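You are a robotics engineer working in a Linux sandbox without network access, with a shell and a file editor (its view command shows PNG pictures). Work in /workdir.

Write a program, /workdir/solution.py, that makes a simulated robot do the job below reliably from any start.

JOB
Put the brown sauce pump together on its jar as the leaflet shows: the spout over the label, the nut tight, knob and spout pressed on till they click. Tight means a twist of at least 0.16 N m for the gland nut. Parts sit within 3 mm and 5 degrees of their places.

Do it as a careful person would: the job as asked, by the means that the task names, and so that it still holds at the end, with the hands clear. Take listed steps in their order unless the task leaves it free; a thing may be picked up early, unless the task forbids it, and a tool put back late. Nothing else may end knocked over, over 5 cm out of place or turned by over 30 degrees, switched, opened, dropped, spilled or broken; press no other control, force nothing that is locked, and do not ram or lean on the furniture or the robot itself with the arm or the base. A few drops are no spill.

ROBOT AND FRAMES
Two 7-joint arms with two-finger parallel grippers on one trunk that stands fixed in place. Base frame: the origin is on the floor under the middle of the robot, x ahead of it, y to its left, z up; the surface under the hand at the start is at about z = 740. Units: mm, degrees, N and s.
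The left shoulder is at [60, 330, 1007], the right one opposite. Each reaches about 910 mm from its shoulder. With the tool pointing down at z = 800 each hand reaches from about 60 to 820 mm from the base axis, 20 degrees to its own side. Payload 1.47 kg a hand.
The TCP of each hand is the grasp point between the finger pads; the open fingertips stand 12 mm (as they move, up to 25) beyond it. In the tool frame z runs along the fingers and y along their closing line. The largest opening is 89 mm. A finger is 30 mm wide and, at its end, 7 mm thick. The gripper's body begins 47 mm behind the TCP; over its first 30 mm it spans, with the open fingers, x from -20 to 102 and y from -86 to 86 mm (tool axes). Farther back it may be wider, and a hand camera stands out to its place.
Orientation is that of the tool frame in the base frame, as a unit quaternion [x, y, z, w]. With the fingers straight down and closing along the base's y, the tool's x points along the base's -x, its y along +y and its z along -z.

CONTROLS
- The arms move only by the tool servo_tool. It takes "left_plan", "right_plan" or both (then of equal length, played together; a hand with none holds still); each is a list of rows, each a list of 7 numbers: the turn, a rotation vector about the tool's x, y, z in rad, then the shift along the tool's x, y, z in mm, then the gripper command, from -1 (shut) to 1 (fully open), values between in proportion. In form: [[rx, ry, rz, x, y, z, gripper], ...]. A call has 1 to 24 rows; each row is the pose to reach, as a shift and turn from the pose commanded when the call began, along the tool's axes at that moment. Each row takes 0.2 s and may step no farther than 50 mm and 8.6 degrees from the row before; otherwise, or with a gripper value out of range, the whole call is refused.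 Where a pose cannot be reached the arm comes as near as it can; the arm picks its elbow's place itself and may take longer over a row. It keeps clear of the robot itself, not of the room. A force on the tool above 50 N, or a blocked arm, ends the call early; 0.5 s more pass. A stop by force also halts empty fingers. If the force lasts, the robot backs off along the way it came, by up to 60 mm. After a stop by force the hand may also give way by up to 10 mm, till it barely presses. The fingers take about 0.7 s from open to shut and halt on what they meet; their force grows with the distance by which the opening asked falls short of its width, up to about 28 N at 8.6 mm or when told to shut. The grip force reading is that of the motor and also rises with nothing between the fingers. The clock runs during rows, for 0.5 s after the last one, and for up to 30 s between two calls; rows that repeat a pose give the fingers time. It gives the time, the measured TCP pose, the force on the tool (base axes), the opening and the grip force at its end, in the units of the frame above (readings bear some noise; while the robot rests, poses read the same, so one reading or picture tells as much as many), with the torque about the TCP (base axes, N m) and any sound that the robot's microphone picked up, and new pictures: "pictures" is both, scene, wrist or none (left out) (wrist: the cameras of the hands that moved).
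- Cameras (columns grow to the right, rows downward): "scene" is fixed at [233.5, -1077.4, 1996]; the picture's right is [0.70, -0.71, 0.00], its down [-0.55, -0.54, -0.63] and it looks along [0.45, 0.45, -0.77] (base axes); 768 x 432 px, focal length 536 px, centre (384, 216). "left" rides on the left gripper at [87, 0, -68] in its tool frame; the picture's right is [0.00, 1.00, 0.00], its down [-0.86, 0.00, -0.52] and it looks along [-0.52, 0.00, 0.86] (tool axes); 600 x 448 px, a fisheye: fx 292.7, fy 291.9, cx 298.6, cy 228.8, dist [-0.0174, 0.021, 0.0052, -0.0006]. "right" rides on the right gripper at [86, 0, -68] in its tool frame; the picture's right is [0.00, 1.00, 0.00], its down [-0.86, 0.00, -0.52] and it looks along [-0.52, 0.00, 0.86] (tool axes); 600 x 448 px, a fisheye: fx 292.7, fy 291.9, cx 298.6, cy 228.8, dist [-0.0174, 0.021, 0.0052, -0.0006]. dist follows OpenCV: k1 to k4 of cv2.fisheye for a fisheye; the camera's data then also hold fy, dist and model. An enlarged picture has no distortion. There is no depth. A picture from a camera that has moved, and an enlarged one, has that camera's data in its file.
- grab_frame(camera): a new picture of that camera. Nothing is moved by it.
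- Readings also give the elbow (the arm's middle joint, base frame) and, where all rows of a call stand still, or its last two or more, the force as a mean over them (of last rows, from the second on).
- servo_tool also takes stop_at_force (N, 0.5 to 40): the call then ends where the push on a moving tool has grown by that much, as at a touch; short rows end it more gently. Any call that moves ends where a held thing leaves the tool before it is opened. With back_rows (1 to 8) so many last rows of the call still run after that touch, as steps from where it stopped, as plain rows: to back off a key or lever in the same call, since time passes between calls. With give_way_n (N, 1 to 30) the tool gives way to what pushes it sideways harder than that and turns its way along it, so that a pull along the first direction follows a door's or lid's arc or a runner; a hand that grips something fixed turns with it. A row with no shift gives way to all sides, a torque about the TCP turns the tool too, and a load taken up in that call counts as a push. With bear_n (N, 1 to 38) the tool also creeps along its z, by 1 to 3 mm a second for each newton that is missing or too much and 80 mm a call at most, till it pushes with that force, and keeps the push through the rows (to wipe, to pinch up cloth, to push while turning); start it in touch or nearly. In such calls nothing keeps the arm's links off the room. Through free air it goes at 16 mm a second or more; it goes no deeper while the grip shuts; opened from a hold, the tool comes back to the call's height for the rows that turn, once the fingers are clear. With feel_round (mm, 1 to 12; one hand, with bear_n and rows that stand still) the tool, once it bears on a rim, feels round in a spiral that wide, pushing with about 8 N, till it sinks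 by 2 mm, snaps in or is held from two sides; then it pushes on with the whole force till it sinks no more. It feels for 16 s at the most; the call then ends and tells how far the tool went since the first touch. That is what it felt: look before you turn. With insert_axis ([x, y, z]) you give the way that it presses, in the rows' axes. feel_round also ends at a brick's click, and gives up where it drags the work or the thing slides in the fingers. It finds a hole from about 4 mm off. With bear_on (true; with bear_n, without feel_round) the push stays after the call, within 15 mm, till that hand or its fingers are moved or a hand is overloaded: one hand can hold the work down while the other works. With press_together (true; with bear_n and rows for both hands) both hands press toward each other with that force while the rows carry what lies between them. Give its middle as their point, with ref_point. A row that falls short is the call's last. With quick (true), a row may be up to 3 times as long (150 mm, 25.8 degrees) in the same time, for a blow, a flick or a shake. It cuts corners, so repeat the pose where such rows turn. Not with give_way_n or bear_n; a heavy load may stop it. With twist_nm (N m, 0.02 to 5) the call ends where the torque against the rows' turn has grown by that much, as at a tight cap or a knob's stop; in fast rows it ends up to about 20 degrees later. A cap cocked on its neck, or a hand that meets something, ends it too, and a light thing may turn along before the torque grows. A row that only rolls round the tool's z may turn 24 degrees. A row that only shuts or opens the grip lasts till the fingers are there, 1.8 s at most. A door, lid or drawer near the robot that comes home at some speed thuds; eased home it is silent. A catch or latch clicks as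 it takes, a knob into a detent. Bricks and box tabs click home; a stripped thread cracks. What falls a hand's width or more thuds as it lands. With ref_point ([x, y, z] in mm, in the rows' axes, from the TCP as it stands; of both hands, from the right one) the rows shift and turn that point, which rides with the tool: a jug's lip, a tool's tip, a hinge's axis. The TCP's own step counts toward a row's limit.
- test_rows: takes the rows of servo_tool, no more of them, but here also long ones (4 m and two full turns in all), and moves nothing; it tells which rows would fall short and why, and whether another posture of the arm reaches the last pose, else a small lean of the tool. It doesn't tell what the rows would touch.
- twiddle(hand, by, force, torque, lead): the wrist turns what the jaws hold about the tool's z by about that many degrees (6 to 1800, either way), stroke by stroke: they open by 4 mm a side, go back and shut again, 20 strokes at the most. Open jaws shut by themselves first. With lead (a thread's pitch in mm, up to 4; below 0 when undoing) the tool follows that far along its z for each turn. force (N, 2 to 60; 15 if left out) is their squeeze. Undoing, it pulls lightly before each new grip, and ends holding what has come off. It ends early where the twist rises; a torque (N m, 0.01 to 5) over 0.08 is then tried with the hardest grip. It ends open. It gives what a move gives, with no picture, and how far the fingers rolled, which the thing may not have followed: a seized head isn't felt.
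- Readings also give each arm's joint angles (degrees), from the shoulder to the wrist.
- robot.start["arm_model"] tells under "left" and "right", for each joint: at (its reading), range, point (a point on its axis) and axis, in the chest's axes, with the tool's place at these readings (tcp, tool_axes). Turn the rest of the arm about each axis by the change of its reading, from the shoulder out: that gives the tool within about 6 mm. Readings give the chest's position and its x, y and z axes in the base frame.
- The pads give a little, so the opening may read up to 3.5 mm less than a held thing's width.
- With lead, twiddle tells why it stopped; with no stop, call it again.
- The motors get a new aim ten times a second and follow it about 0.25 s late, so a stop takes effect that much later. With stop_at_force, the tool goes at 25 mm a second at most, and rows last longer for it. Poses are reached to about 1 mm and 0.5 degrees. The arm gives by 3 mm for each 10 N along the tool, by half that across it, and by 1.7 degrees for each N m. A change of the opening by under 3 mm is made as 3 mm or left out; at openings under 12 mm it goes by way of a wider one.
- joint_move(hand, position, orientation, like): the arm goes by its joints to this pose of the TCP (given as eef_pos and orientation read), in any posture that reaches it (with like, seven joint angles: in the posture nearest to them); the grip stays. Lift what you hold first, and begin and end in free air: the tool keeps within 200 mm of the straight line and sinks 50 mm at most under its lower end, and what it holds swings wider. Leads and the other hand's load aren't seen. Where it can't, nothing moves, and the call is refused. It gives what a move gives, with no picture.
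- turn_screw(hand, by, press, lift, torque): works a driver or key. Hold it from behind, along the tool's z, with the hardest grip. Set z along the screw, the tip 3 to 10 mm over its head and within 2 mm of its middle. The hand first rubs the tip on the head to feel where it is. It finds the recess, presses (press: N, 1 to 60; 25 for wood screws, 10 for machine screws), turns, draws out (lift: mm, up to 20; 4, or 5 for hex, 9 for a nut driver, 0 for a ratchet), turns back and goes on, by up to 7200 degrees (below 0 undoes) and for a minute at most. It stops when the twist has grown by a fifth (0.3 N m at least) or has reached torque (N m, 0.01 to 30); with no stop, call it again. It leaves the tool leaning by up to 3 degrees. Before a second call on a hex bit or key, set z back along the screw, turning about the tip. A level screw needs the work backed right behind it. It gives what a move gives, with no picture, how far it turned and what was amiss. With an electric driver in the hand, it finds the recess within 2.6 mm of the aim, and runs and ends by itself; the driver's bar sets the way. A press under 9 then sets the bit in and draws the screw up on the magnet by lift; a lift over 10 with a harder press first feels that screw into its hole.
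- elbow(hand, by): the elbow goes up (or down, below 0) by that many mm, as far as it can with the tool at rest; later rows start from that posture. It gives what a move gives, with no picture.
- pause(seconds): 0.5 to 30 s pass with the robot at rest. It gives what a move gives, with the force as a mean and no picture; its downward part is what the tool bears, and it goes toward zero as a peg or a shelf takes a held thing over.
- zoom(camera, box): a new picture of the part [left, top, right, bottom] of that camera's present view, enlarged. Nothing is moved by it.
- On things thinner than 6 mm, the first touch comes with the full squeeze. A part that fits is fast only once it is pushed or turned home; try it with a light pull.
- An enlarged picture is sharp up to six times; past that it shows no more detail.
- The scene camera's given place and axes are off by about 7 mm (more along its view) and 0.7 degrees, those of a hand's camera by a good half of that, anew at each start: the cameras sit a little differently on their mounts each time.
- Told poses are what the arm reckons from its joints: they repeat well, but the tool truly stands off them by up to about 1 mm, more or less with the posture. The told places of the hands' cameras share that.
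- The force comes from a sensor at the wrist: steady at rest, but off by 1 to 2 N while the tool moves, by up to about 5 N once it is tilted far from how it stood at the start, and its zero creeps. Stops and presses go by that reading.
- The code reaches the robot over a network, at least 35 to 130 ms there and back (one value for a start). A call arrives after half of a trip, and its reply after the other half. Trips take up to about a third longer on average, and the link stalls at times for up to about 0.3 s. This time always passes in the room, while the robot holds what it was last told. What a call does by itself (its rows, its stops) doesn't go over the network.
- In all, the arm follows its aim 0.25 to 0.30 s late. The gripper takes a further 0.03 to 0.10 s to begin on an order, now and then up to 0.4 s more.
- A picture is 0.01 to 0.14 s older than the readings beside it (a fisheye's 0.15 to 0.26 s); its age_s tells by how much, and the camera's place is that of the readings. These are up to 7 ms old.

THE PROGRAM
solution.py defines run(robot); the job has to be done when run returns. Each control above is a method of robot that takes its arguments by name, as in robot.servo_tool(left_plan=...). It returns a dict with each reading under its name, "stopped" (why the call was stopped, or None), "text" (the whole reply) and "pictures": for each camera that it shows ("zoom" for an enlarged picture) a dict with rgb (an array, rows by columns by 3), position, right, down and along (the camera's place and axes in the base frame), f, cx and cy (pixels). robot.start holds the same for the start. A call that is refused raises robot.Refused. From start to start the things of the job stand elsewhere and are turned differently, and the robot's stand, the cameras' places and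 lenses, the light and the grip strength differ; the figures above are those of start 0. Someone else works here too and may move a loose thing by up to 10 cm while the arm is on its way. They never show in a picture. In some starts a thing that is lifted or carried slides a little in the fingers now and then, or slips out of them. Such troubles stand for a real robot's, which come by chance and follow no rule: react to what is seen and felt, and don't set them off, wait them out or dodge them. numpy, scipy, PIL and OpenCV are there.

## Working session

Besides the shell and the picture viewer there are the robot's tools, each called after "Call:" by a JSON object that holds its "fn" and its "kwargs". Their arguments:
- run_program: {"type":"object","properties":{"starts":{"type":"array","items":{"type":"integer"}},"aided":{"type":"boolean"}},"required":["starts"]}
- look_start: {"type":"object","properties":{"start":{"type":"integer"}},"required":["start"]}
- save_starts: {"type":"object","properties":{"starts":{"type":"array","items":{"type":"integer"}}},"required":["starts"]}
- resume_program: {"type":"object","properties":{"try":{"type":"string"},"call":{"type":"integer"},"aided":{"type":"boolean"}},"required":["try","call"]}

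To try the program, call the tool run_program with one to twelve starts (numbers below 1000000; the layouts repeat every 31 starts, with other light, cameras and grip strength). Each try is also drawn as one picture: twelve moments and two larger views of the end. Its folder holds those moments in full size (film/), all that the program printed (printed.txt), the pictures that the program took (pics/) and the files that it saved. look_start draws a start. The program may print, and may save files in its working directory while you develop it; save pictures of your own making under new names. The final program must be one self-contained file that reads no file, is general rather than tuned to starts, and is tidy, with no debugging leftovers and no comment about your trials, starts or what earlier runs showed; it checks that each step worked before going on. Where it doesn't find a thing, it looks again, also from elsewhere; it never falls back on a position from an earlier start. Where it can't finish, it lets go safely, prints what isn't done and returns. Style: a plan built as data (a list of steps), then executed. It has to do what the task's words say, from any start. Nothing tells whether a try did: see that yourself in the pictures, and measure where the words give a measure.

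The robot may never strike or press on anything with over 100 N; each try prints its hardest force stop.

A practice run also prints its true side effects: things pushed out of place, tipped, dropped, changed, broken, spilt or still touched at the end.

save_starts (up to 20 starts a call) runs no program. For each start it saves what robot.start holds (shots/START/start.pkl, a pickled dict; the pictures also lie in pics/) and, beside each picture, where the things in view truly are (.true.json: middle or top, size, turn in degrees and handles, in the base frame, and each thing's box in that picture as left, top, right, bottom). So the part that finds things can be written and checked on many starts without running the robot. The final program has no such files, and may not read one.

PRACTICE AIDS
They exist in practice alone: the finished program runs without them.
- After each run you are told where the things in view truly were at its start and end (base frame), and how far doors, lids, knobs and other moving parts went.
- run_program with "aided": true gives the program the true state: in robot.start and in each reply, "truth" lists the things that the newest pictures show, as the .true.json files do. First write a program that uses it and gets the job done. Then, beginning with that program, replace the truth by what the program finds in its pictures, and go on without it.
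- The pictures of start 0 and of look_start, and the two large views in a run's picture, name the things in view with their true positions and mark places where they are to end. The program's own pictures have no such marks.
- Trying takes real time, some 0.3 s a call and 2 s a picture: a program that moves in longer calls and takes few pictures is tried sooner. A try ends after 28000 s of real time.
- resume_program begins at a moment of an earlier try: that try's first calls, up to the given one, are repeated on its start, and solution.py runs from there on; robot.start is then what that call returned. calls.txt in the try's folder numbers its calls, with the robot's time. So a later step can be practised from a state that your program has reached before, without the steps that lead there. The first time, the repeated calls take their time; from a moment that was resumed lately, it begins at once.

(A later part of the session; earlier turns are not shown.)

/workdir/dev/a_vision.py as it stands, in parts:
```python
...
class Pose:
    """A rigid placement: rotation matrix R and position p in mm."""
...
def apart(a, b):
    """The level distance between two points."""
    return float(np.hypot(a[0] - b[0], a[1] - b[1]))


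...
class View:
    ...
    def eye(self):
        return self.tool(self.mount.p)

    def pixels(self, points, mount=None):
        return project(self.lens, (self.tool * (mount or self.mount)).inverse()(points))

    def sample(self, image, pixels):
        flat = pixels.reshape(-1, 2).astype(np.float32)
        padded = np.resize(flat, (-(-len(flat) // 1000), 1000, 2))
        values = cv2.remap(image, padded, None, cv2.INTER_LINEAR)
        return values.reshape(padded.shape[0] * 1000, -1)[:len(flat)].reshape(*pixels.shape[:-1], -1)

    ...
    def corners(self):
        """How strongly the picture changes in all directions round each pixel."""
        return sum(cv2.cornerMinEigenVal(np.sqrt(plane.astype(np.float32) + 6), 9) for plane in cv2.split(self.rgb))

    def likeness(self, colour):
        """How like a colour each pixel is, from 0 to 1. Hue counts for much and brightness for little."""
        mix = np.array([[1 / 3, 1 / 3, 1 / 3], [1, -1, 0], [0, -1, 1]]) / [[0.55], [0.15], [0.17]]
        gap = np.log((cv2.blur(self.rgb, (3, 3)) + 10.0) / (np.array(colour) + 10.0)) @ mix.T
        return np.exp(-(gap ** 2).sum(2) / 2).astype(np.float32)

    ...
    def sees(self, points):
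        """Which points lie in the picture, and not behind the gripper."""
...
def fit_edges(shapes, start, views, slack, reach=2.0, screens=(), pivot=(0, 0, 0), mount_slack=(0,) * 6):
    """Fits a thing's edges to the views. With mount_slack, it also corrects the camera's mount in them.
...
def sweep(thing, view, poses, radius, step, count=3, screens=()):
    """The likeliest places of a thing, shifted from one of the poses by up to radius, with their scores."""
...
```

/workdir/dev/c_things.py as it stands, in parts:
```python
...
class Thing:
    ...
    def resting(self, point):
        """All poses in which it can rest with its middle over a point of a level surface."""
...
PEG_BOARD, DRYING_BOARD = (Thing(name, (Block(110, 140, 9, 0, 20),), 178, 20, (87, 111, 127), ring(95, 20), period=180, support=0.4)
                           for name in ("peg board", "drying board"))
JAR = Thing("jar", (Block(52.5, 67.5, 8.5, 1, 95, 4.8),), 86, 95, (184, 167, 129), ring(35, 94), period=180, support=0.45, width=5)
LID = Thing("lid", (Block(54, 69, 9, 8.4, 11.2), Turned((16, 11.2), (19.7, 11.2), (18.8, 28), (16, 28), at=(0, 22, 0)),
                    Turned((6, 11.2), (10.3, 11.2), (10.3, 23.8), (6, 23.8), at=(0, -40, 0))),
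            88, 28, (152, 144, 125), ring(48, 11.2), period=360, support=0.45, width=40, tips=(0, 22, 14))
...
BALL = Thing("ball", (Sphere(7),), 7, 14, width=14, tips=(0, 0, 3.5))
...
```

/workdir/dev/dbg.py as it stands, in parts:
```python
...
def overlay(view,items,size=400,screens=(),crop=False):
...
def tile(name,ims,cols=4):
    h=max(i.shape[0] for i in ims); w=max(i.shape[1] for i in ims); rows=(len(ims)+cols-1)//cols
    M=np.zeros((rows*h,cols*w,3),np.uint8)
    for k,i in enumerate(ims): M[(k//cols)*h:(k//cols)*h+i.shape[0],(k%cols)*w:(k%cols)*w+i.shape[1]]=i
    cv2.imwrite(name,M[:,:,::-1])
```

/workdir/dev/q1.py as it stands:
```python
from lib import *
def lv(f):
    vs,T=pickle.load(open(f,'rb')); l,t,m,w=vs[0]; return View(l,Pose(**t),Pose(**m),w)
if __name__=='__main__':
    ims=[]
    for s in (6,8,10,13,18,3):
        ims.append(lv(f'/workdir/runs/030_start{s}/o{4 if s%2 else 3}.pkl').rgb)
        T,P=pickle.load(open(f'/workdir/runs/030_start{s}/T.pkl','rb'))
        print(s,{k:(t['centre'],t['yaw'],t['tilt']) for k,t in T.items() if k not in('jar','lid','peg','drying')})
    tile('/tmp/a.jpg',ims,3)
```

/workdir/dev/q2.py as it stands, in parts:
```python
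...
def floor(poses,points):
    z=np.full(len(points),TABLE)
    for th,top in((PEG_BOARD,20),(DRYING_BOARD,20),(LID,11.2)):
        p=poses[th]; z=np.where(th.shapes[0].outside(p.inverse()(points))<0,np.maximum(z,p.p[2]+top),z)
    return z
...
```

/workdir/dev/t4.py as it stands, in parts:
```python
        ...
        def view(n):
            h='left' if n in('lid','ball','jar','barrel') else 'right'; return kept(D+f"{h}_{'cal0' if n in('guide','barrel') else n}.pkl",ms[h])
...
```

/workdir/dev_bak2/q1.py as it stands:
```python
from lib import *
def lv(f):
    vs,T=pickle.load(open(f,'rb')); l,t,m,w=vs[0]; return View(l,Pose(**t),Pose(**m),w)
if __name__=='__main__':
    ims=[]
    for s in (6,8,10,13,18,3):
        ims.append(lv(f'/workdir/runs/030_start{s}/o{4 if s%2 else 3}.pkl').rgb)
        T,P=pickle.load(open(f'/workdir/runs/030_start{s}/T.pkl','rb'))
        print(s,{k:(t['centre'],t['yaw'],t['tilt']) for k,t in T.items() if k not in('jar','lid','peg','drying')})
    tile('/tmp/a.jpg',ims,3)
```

View /tmp/a.jpg

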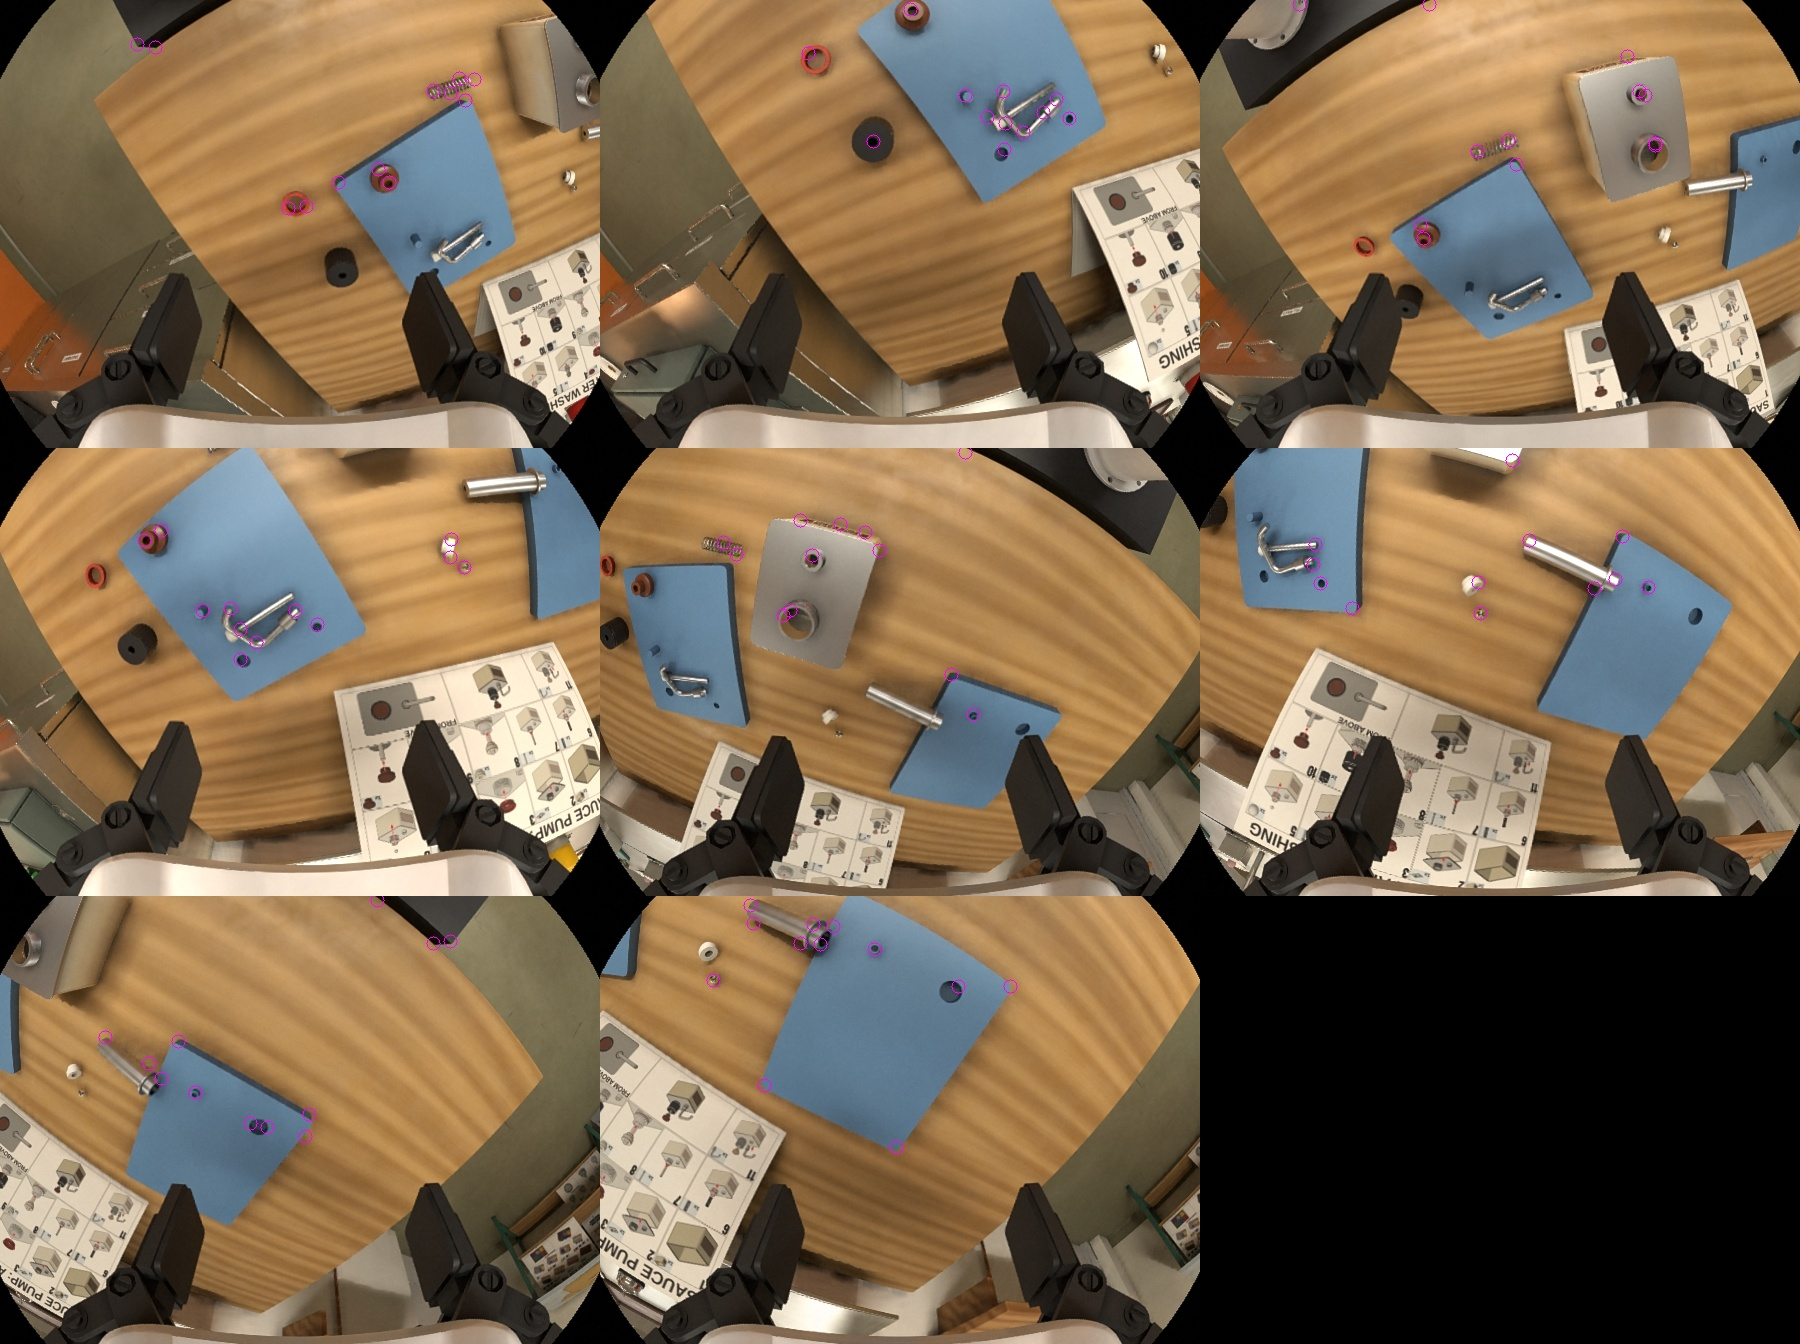

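```bash
cd /workdir/dev; cat > q3.py <<'E'
from q2 import *
def landmarks(poses,view,part,far):
    relief=cv2.blur(view.likeness(part.colour),(9,9)) if part.dyed else view.corners()
    span=np.arange(-220,221,4.0); grid=np.array([[x,y,0] for x in span for y in span])+[*view.eye[:2],0]
    grid[:,2]=floor(poses,grid); grid=grid[view.sees(grid)&(grid[:,0]<far)]
    strength=view.sample(relief,view.pixels(grid))[:,0]; out=[]
    for _ in range(4 if part.dyed else 10):
        k=strength.argmax(); out.append((strength[k],grid[k])); strength[np.hypot(*(grid-grid[k]).T[:2])<max(part.size*0.6,20)]=0
    return out
if __name__=='__main__':
  names=sys.argv[1:] or 'seal barrel ball spring plunger guide nut knob spout'.split()
  for n in names:
   for s in (6,8,10,13,18):
    T,P=pickle.load(open(f'/workdir/runs/030_start{s}/T.pkl','rb')); poses={t:Pose(**P[t.name]) for t in(PEG_BOARD,DRYING_BOARD,LID,JAR)}
    V=[lv(f'/workdir/runs/030_start{s}/o{k}.pkl') for k in range(8)]
    c=np.array(T[n]['centre']); k=np.argmin([apart(v.eye,c) for v in V]); th=TH[n]; t=time.time(); R=[]
    for a,p in landmarks(poses,V[k],th,poses[DRYING_BOARD].p[0]+180):
        r=sweep(th,V[k],th.resting(p),th.size+(0 if th.size>25 else 5),np.clip(th.size/12,1.5,3.5),1)
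        R+=r
    R.sort(key=lambda r:-r[0])
    print(s,n,T[n]['tilt'],'%.1fs'%(time.time()-t),' '.join(f"{a:.2f}{'*' if apart(p(th.middle),c)<20 else ''}({apart(p(th.middle),c):.0f},{p.tilt:.0f})" for a,p in R[:6]),flush=True)
E
(python3 q3.py seal ball spring guide nut knob > /tmp/o1 & python3 q3.py barrel plunger spout > /tmp/o2; wait); cat /tmp/o1 /tmp/o2
```

```text
6 seal 11 0.2s 
8 seal 0 0.2s 0.54*(0,0) 0.53*(1,0) 0.53*(1,0) 0.51*(3,180)
10 seal 180 0.2s 0.28*(1,0) 0.28*(2,0) 0.28*(2,0) 0.28*(1,0)
13 seal 0 0.2s 0.62*(0,0) 0.62*(2,180) 0.60*(1,180) 0.60*(1,0)
18 seal 180 0.2s 0.42*(2,0) 0.41*(1,180) 0.41*(1,180) 0.41*(1,0)
6 ball 3 0.2s 0.37*(2,0) 0.34(96,0) 0.31(157,0) 0.30(157,0) 0.24(229,0) 0.23(127,0)
8 ball 1 0.2s 0.61(218,0) 0.56(218,0) 0.47(44,0) 0.35(241,0) 0.34(148,0) 0.27(112,0)
10 ball 3 0.2s 0.42*(3,0) 0.30(143,0) 0.27(197,0) 0.27(198,0) 0.25(108,0) 0.23(283,0)
13 ball 2 0.2s 0.57(166,0) 0.34(225,0) 0.33(226,0) 0.28(287,0) 0.26*(2,0) 0.26(250,0)
18 ball 5 0.2s 0.38(84,0) 0.33*(6,0) 0.30(229,0) 0.27(283,0) 0.26(221,0) 0.26(92,0)
6 spring 90 1.7s 0.40(184,90) 0.40(240,90) 0.39(199,90) 0.35(128,0) 0.27*(1,90) 0.26*(2,90)
8 spring 90 1.8s 0.47(33,90) 0.43(40,90) 0.36(214,90) 0.34*(1,90) 0.33*(1,90) 0.32(208,90)
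10 spring 90 1.7s 0.56(201,90) 0.45(204,90) 0.36(254,90) 0.36(254,90) 0.34(235,90) 0.34(64,90)
13 spring 90 1.8s 0.42(239,90) 0.41(240,90) 0.39(140,0) 0.37(274,90) 0.34(53,0) 0.32(251,0)
18 spring 90 1.8s 0.43(131,0) 0.42(149,0) 0.39(131,0) 0.38(223,0) 0.33(156,90) 0.32(181,0)
6 guide 90 1.2s 0.56(164,90) 0.55(161,90) 0.52(156,90) 0.40*(3,180)
8 guide 62 1.1s 0.60(94,90) 0.58(94,90) 0.41*(6,62) 0.32(136,90)
10 guide 180 1.2s 0.31(331,90) 0.30(299,90) 0.29(301,90) 0.25*(2,62)
13 guide 180 1.2s 0.58*(1,0) 0.29(242,90) 0.28(240,90) 0.19(257,90)
18 guide 0 1.2s 0.81*(1,0) 0.80*(2,0) 0.34(134,180) 0.31(91,90)
6 nut 180 0.7s 0.28(201,90) 0.27(208,90) 0.24(213,90) 0.23(200,90)
8 nut 0 0.9s 0.72*(1,0) 0.71*(1,0) 0.70*(1,0) 0.68*(1,0)
10 nut 90 0.7s 0.33(209,90) 0.26(209,90) 0.25(192,90) 0.20(242,90)
13 nut 0 0.8s 0.64*(1,0) 0.61*(0,0) 0.61*(1,0) 0.60*(1,0)
18 nut 180 0.7s 0.42(278,90) 0.40(277,90) 0.37(278,90) 0.24(287,90)
6 knob 101 1.1s 0.15(346,90) 0.14(339,90) 0.10(231,62) 0.09(276,62)
8 knob 180 1.1s 0.41*(1,62) 0.37*(1,180) 0.13(162,90) 0.11(173,62)
10 knob 180 1.1s 0.62*(4,0) 0.60*(4,0) 0.59*(4,0) 0.30(291,0)
13 knob 62 1.1s 0.32*(6,62) 0.30*(7,62) 0.17(204,90) 0.17(203,90)
18 knob 78 0.9s 0.16(278,62) 0.14(84,62) 0.14(92,90) 0.12(84,62)
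6 barrel 79 9.4s 0.58(46,87) 0.57(47,87) 0.49(55,87) 0.49(138,87) 0.47(56,87) 0.33(240,87)
8 barrel 75 9.7s 0.60(155,87) 0.42(55,87) 0.41(56,87) 0.38*(12,87) 0.35(360,87) 0.31(75,87)
10 barrel 87 9.7s 0.41(59,87) 0.36(46,87) 0.35(71,87) 0.33(74,87) 0.31(111,87) 0.30(309,87)
13 barrel 90 9.8s 0.45*(10,87) 0.43*(9,87) 0.43*(8,87) 0.43*(9,87) 0.40*(1,87) 0.35(148,87)
18 barrel 101 9.8s 0.38(299,87) 0.36(269,87) 0.34*(2,87) 0.33(123,87) 0.32*(2,87) 0.31(120,87)
6 plunger 93 6.1s 0.57*(2,93) 0.57(213,0) 0.55*(1,93) 0.55(184,0) 0.53(230,93) 0.45(217,93)
8 plunger 93 6.3s 0.52*(1,93) 0.52*(1,93) 0.50(331,0) 0.50*(2,93) 0.49*(2,93) 0.45*(17,93)
10 plunger 93 6.2s 0.55*(3,93) 0.39(200,93) 0.33(62,93) 0.33*(16,93) 0.26(214,93) 0.25(185,93)
13 plunger 93 6.0s 0.62*(0,93) 0.59(235,93) 0.52(242,93) 0.46(62,93) 0.46*(3,93) 0.40(320,93)
18 plunger 93 6.4s 0.46(256,93) 0.45(253,93) 0.44*(1,93) 0.43(257,93) 0.36(205,93) 0.33(343,93)
6 spout 96 19.5s 0.56*(5,96) 0.53*(4,96) 0.35(97,96) 0.25(129,96) 0.25(277,96) 0.24(226,96)
8 spout 90 20.1s 0.28*(4,96) 0.27*(6,96) 0.27*(4,96) 0.26*(6,96) 0.25*(6,96) 0.24(183,96)
10 spout 114 19.0s 0.48(256,96) 0.44(258,96) 0.27*(1,96) 0.24*(2,96) 0.23*(6,96) 0.23(219,96)
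13 spout 96 19.3s 0.35*(7,96) 0.34*(3,96) 0.34*(2,96) 0.32*(1,96) 0.29*(6,96) 0.29(80,96)
18 spout 98 20.1s 0.35*(1,96) 0.35*(2,96) 0.35*(2,96) 0.27(73,96) 0.24(167,96) 0.24(54,96)
```

```bash
cd /workdir/dev; cat > q4.py <<'E'
from q2 import *
def settle(th,views,point,verbose=False):
    R=[]
    cands=sweep(th,views[0],th.resting(point),18,1.5,6)
    for sc,pose in cands:
        for n,reach in((1,2.5),(2,3.0),(3,2.5)):
            r=0 if th is BALL else 6
            f=fit_edges(th.shapes,pose,views[:n],[3,3,1 if n==1 else 6,r,r,r],reach,pivot=th.middle); pose=f.pose
        R.append((f,sc))
    return sorted(R,key=lambda r:-r[0].support)
if __name__=='__main__':
  ims=[]
  for n in sys.argv[2:]:
   for s in (6,8,10,13,18,3):
    T,P=pickle.load(open(f'/workdir/runs/030_start{s}/T.pkl','rb')); poses={t:Pose(**P[t.name]) for t in(PEG_BOARD,DRYING_BOARD,LID,JAR)}
    try: V=[lv(f'/workdir/runs/030_start{s}/c_{n}_{k}.pkl') for k in range(3)]
    except FileNotFoundError: continue
    c=np.array(T[n]['centre']); th=TH[n]; t=time.time(); p=c+[4,-5,0]; p[2]=floor(poses,p[None])[0]
    R=settle(th,V,p)
    print(s,n,T[n]['tilt'],'%.1fs'%(time.time()-t),' '.join(f"{f.support:.2f}/{a:.2f}({np.linalg.norm(f.pose(th.middle)-c):.0f},{f.pose.tilt:.0f})" for f,a in R),flush=True)
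    if R: ims+=[overlay(V[k],[(th.shapes,R[0][0].pose)],200,crop=True) for k in(0,2)]
  tile(sys.argv[1],ims,12)
E
(python3 q4.py /tmp/a.jpg seal ball spring guide nut > /tmp/o1 & python3 q4.py /tmp/b.jpg knob barrel plunger spout > /tmp/o2; wait); cat /tmp/o1 /tmp/o2
```

```text
6 seal 11 0.4s 0.45/0.13(2,12) 0.33/0.09(7,169)
8 seal 0 0.8s 0.96/0.38(1,1) 0.55/0.28(9,178) 0.54/0.18(9,178) 0.33/0.17(12,7)
10 seal 180 0.8s 0.94/0.27(1,180) 0.67/0.23(9,16) 0.56/0.16(2,159) 0.50/0.15(3,12)
13 seal 0 1.0s 0.99/0.50(1,1) 0.53/0.36(10,174) 0.42/0.17(12,16) 0.41/0.22(2,167) 0.39/0.23(3,175)
18 seal 180 1.0s 0.91/0.49(1,180) 0.68/0.43(8,16) 0.67/0.23(1,0) 0.55/0.17(2,8) 0.55/0.26(2,168)
3 seal 0 0.9s 0.89/0.32(1,1) 0.53/0.26(9,176) 0.35/0.18(2,166) 0.31/0.16(12,10) 0.26/0.14(6,3)
6 ball 3 0.2s 0.84/0.33(3,0) 0.67/0.44(10,0)
8 ball 1 0.2s 0.86/0.26(2,0) 0.56/0.41(18,0)
10 ball 3 0.3s 0.91/0.28(2,0) 0.72/0.39(9,0) 0.64/0.12(8,0)
13 ball 2 0.2s 1.00/0.34(1,0) 0.82/0.44(6,0) 0.39/0.15(5,0)
18 ball 5 0.3s 0.96/0.44(1,0) 0.68/0.14(6,0) 0.50/0.13(4,0) 0.24/0.13(14,0)
3 ball 124 0.2s 0.96/0.40(9,0) 0.72/0.27(1,0) 0.00/0.21(21,0) 0.00/0.21(18,0) 0.00/0.20(27,0)
6 spring 90 1.1s 0.45/0.19(6,95) 0.43/0.19(7,86) 0.29/0.20(15,88) 0.27/0.22(20,85) 0.26/0.19(23,85) 0.24/0.20(24,96)
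8 spring 90 1.0s 0.56/0.35(1,88) 0.55/0.33(1,92) 0.50/0.30(3,90) 0.46/0.30(10,97) 0.42/0.31(15,102) 0.37/0.31(24,91)
10 spring 90 1.0s 0.56/0.30(2,95) 0.55/0.23(2,85) 0.46/0.21(6,99) 0.43/0.27(4,99) 0.31/0.23(17,100) 0.29/0.24(22,96)
13 spring 90 1.1s 0.53/0.31(2,91) 0.52/0.36(1,86) 0.50/0.28(3,81) 0.47/0.30(6,78) 0.42/0.33(10,100) 0.42/0.28(14,95)
18 spring 90 1.0s 0.60/0.44(4,82) 0.51/0.29(9,86) 0.46/0.40(9,101) 0.40/0.27(20,82) 0.37/0.31(20,80) 0.35/0.26(25,77)
3 spring 90 1.1s 0.51/0.42(4,89) 0.50/0.39(4,92) 0.49/0.31(2,84) 0.49/0.34(2,86) 0.49/0.29(14,95) 0.27/0.28(9,91)
6 guide 90 1.3s 0.90/0.26(1,90) 0.90/0.39(1,90) 0.49/0.33(3,58) 0.41/0.28(11,46) 0.39/0.27(4,42) 0.37/0.27(3,160)
8 guide 62 1.2s 0.95/0.36(2,62) 0.45/0.25(6,44) 0.43/0.29(7,49) 0.40/0.31(6,52) 0.35/0.26(6,20) 0.35/0.28(7,58)
10 guide 180 1.1s 0.49/0.25(8,65) 0.47/0.22(8,65) 0.45/0.27(7,67) 0.44/0.23(8,63) 0.41/0.22(23,67) 0.40/0.20(16,65)
13 guide 180 1.2s 0.89/0.65(0,179) 0.83/0.66(7,1) 0.65/0.48(6,41) 0.62/0.47(7,34) 0.57/0.42(15,47) 0.52/0.53(8,14)
18 guide 0 1.3s 0.83/0.83(0,0) 0.61/0.44(1,20) 0.54/0.53(2,41) 0.48/0.60(5,46) 0.47/0.52(5,46) 0.47/0.53(7,174)
3 guide 62 1.2s 0.94/0.39(1,61) 0.94/0.38(1,61) 0.93/0.56(1,61) 0.49/0.33(3,17) 0.45/0.51(3,18) 0.40/0.36(4,169)
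6 nut 180 1.4s 0.77/0.63(1,180) 0.73/0.39(1,1) 0.31/0.27(6,176) 0.30/0.23(9,90) 0.29/0.23(9,11) 0.29/0.27(5,178)
8 nut 0 1.4s 0.81/0.68(1,1) 0.51/0.33(1,179) 0.21/0.31(6,92) 0.21/0.24(6,92) 0.21/0.23(7,89) 0.20/0.28(14,89)
10 nut 90 1.4s 0.62/0.33(1,90) 0.62/0.54(1,90) 0.62/0.32(1,90) 0.42/0.29(2,94) 0.38/0.27(3,90) 0.33/0.26(17,89)
13 nut 0 1.4s 0.82/0.60(1,1) 0.50/0.28(1,179) 0.25/0.23(8,89) 0.25/0.24(7,91) 0.23/0.26(8,89) 0.20/0.22(28,91)
18 nut 180 1.6s 0.71/0.62(1,180) 0.65/0.46(1,1) 0.61/0.28(1,179) 0.41/0.29(4,175) 0.38/0.25(6,10) 0.34/0.25(18,4)
3 nut 180 1.5s 0.76/0.41(0,180) 0.69/0.20(1,1) 0.29/0.18(9,10) 0.21/0.21(7,91) 0.20/0.18(6,174) 0.19/0.18(7,88)
6 knob 101 1.1s 0.61/0.20(6,86) 0.40/0.17(7,82) 0.39/0.18(6,89) 0.38/0.19(9,88) 0.37/0.16(3,62) 0.35/0.15(8,89)
8 knob 180 1.1s 0.96/0.47(11,1) 0.94/0.38(11,30) 0.91/0.43(1,180) 0.83/0.38(12,29) 0.77/0.43(11,48) 0.74/0.42(11,53)
10 knob 180 1.0s 0.96/0.54(12,1) 0.93/0.43(12,31) 0.90/0.44(2,180) 0.87/0.43(11,41) 0.77/0.43(12,51) 0.73/0.46(11,54)
13 knob 62 1.1s 0.77/0.21(1,62) 0.36/0.31(11,90) 0.34/0.21(24,89) 0.33/0.21(11,90) 0.26/0.22(7,64) 0.22/0.23(2,63)
18 knob 78 1.0s 0.57/0.29(2,82) 0.32/0.25(5,54) 0.31/0.24(5,54) 0.31/0.26(6,12) 0.25/0.24(7,57) 0.22/0.27(14,67)
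3 knob 180 1.1s 0.84/0.29(10,34) 0.82/0.31(10,35) 0.82/0.36(1,180) 0.82/0.32(11,2) 0.70/0.34(9,51) 0.61/0.32(6,45)
6 barrel 79 1.7s 0.85/0.28(1,79) 0.84/0.26(1,79) 0.25/0.23(10,88) 0.21/0.23(18,72) 0.21/0.23(7,88) 0.20/0.24(16,102)
8 barrel 75 1.7s 0.76/0.26(0,76) 0.46/0.23(13,102) 0.40/0.23(13,73) 0.38/0.22(11,75) 0.32/0.23(15,75) 0.29/0.23(15,78)
10 barrel 87 1.7s 0.75/0.28(1,86) 0.58/0.29(1,85) 0.51/0.26(14,93) 0.21/0.26(18,83) 0.21/0.23(8,82) 0.19/0.23(22,80)
13 barrel 90 1.6s 0.78/0.40(1,90) 0.78/0.28(1,90) 0.39/0.26(15,90) 0.35/0.27(11,89) 0.32/0.26(4,84) 0.27/0.24(3,91)
18 barrel 101 1.7s 0.72/0.29(1,101) 0.72/0.25(1,101) 0.51/0.25(2,100) 0.29/0.30(9,92) 0.28/0.25(6,93) 0.26/0.25(11,90)
3 barrel 87 1.7s 0.70/0.28(0,86) 0.69/0.25(0,86) 0.18/0.27(14,87) 0.15/0.27(15,84) 0.15/0.24(10,85) 0.14/0.25(23,83)
6 plunger 93 1.3s 0.74/0.53(1,93) 0.68/0.44(1,91) 0.59/0.47(3,98) 0.47/0.44(4,87) 0.43/0.40(12,86) 0.32/0.39(14,97)
8 plunger 93 1.3s 0.54/0.46(1,93) 0.54/0.37(1,93) 0.42/0.37(14,83) 0.36/0.41(5,87) 0.32/0.37(15,92) 0.30/0.37(14,98)
10 plunger 93 1.3s 0.59/0.45(3,92) 0.45/0.39(17,90) 0.42/0.52(5,88) 0.41/0.41(3,88) 0.39/0.39(15,94) 0.33/0.43(16,90)
13 plunger 93 1.3s 0.69/0.43(1,90) 0.69/0.52(1,90) 0.44/0.38(14,94) 0.41/0.33(12,94) 0.34/0.32(12,95) 0.33/0.35(14,94)
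18 plunger 93 1.3s 0.46/0.38(8,91) 0.46/0.45(5,86) 0.46/0.35(16,90) 0.44/0.43(12,84) 0.43/0.38(17,89) 0.41/0.60(1,90)
3 plunger 94 1.3s 0.52/0.37(8,90) 0.50/0.44(8,91) 0.48/0.42(7,91) 0.38/0.34(3,92) 0.34/0.35(13,93) 0.34/0.33(14,91)
6 spout 96 3.1s 0.69/0.30(1,97) 0.53/0.28(1,96) 0.43/0.25(3,100) 0.35/0.24(3,99) 0.30/0.23(8,97) 0.22/0.22(6,98)
8 spout 90 3.1s 0.50/0.23(4,90) 0.36/0.22(11,94) 0.24/0.25(8,90) 0.20/0.27(21,92) 0.18/0.22(14,97) 0.17/0.26(19,93)
10 spout 114 2.9s 0.36/0.24(16,96) 0.32/0.19(13,98) 0.29/0.21(10,97) 0.29/0.21(12,104) 0.27/0.20(11,103) 0.26/0.19(13,96)
13 spout 96 2.8s 0.77/0.41(1,96) 0.77/0.37(1,96) 0.63/0.32(3,96) 0.41/0.32(6,99) 0.35/0.28(4,98) 0.31/0.28(7,97)
18 spout 98 2.9s 0.72/0.33(1,98) 0.37/0.27(7,93) 0.33/0.25(5,102) 0.32/0.27(10,103) 0.31/0.24(9,99) 0.22/0.23(10,94)
3 spout 98 3.1s 0.32/0.23(19,85) 0.30/0.22(3,99) 0.29/0.22(11,104) 0.26/0.26(8,102) 0.25/0.22(16,100) 0.22/0.22(14,84)
```

```bash
cd /tmp; python3 -c "
import cv2,numpy as np
a=cv2.imread('a.jpg');b=cv2.imread('b.jpg');m=np.vstack([a[400:],b]);cv2.imwrite('c.jpg',cv2.resize(m,None,fx=0.8,fy=0.8,interpolation=cv2.INTER_AREA))"
```

```text
(no output)
```

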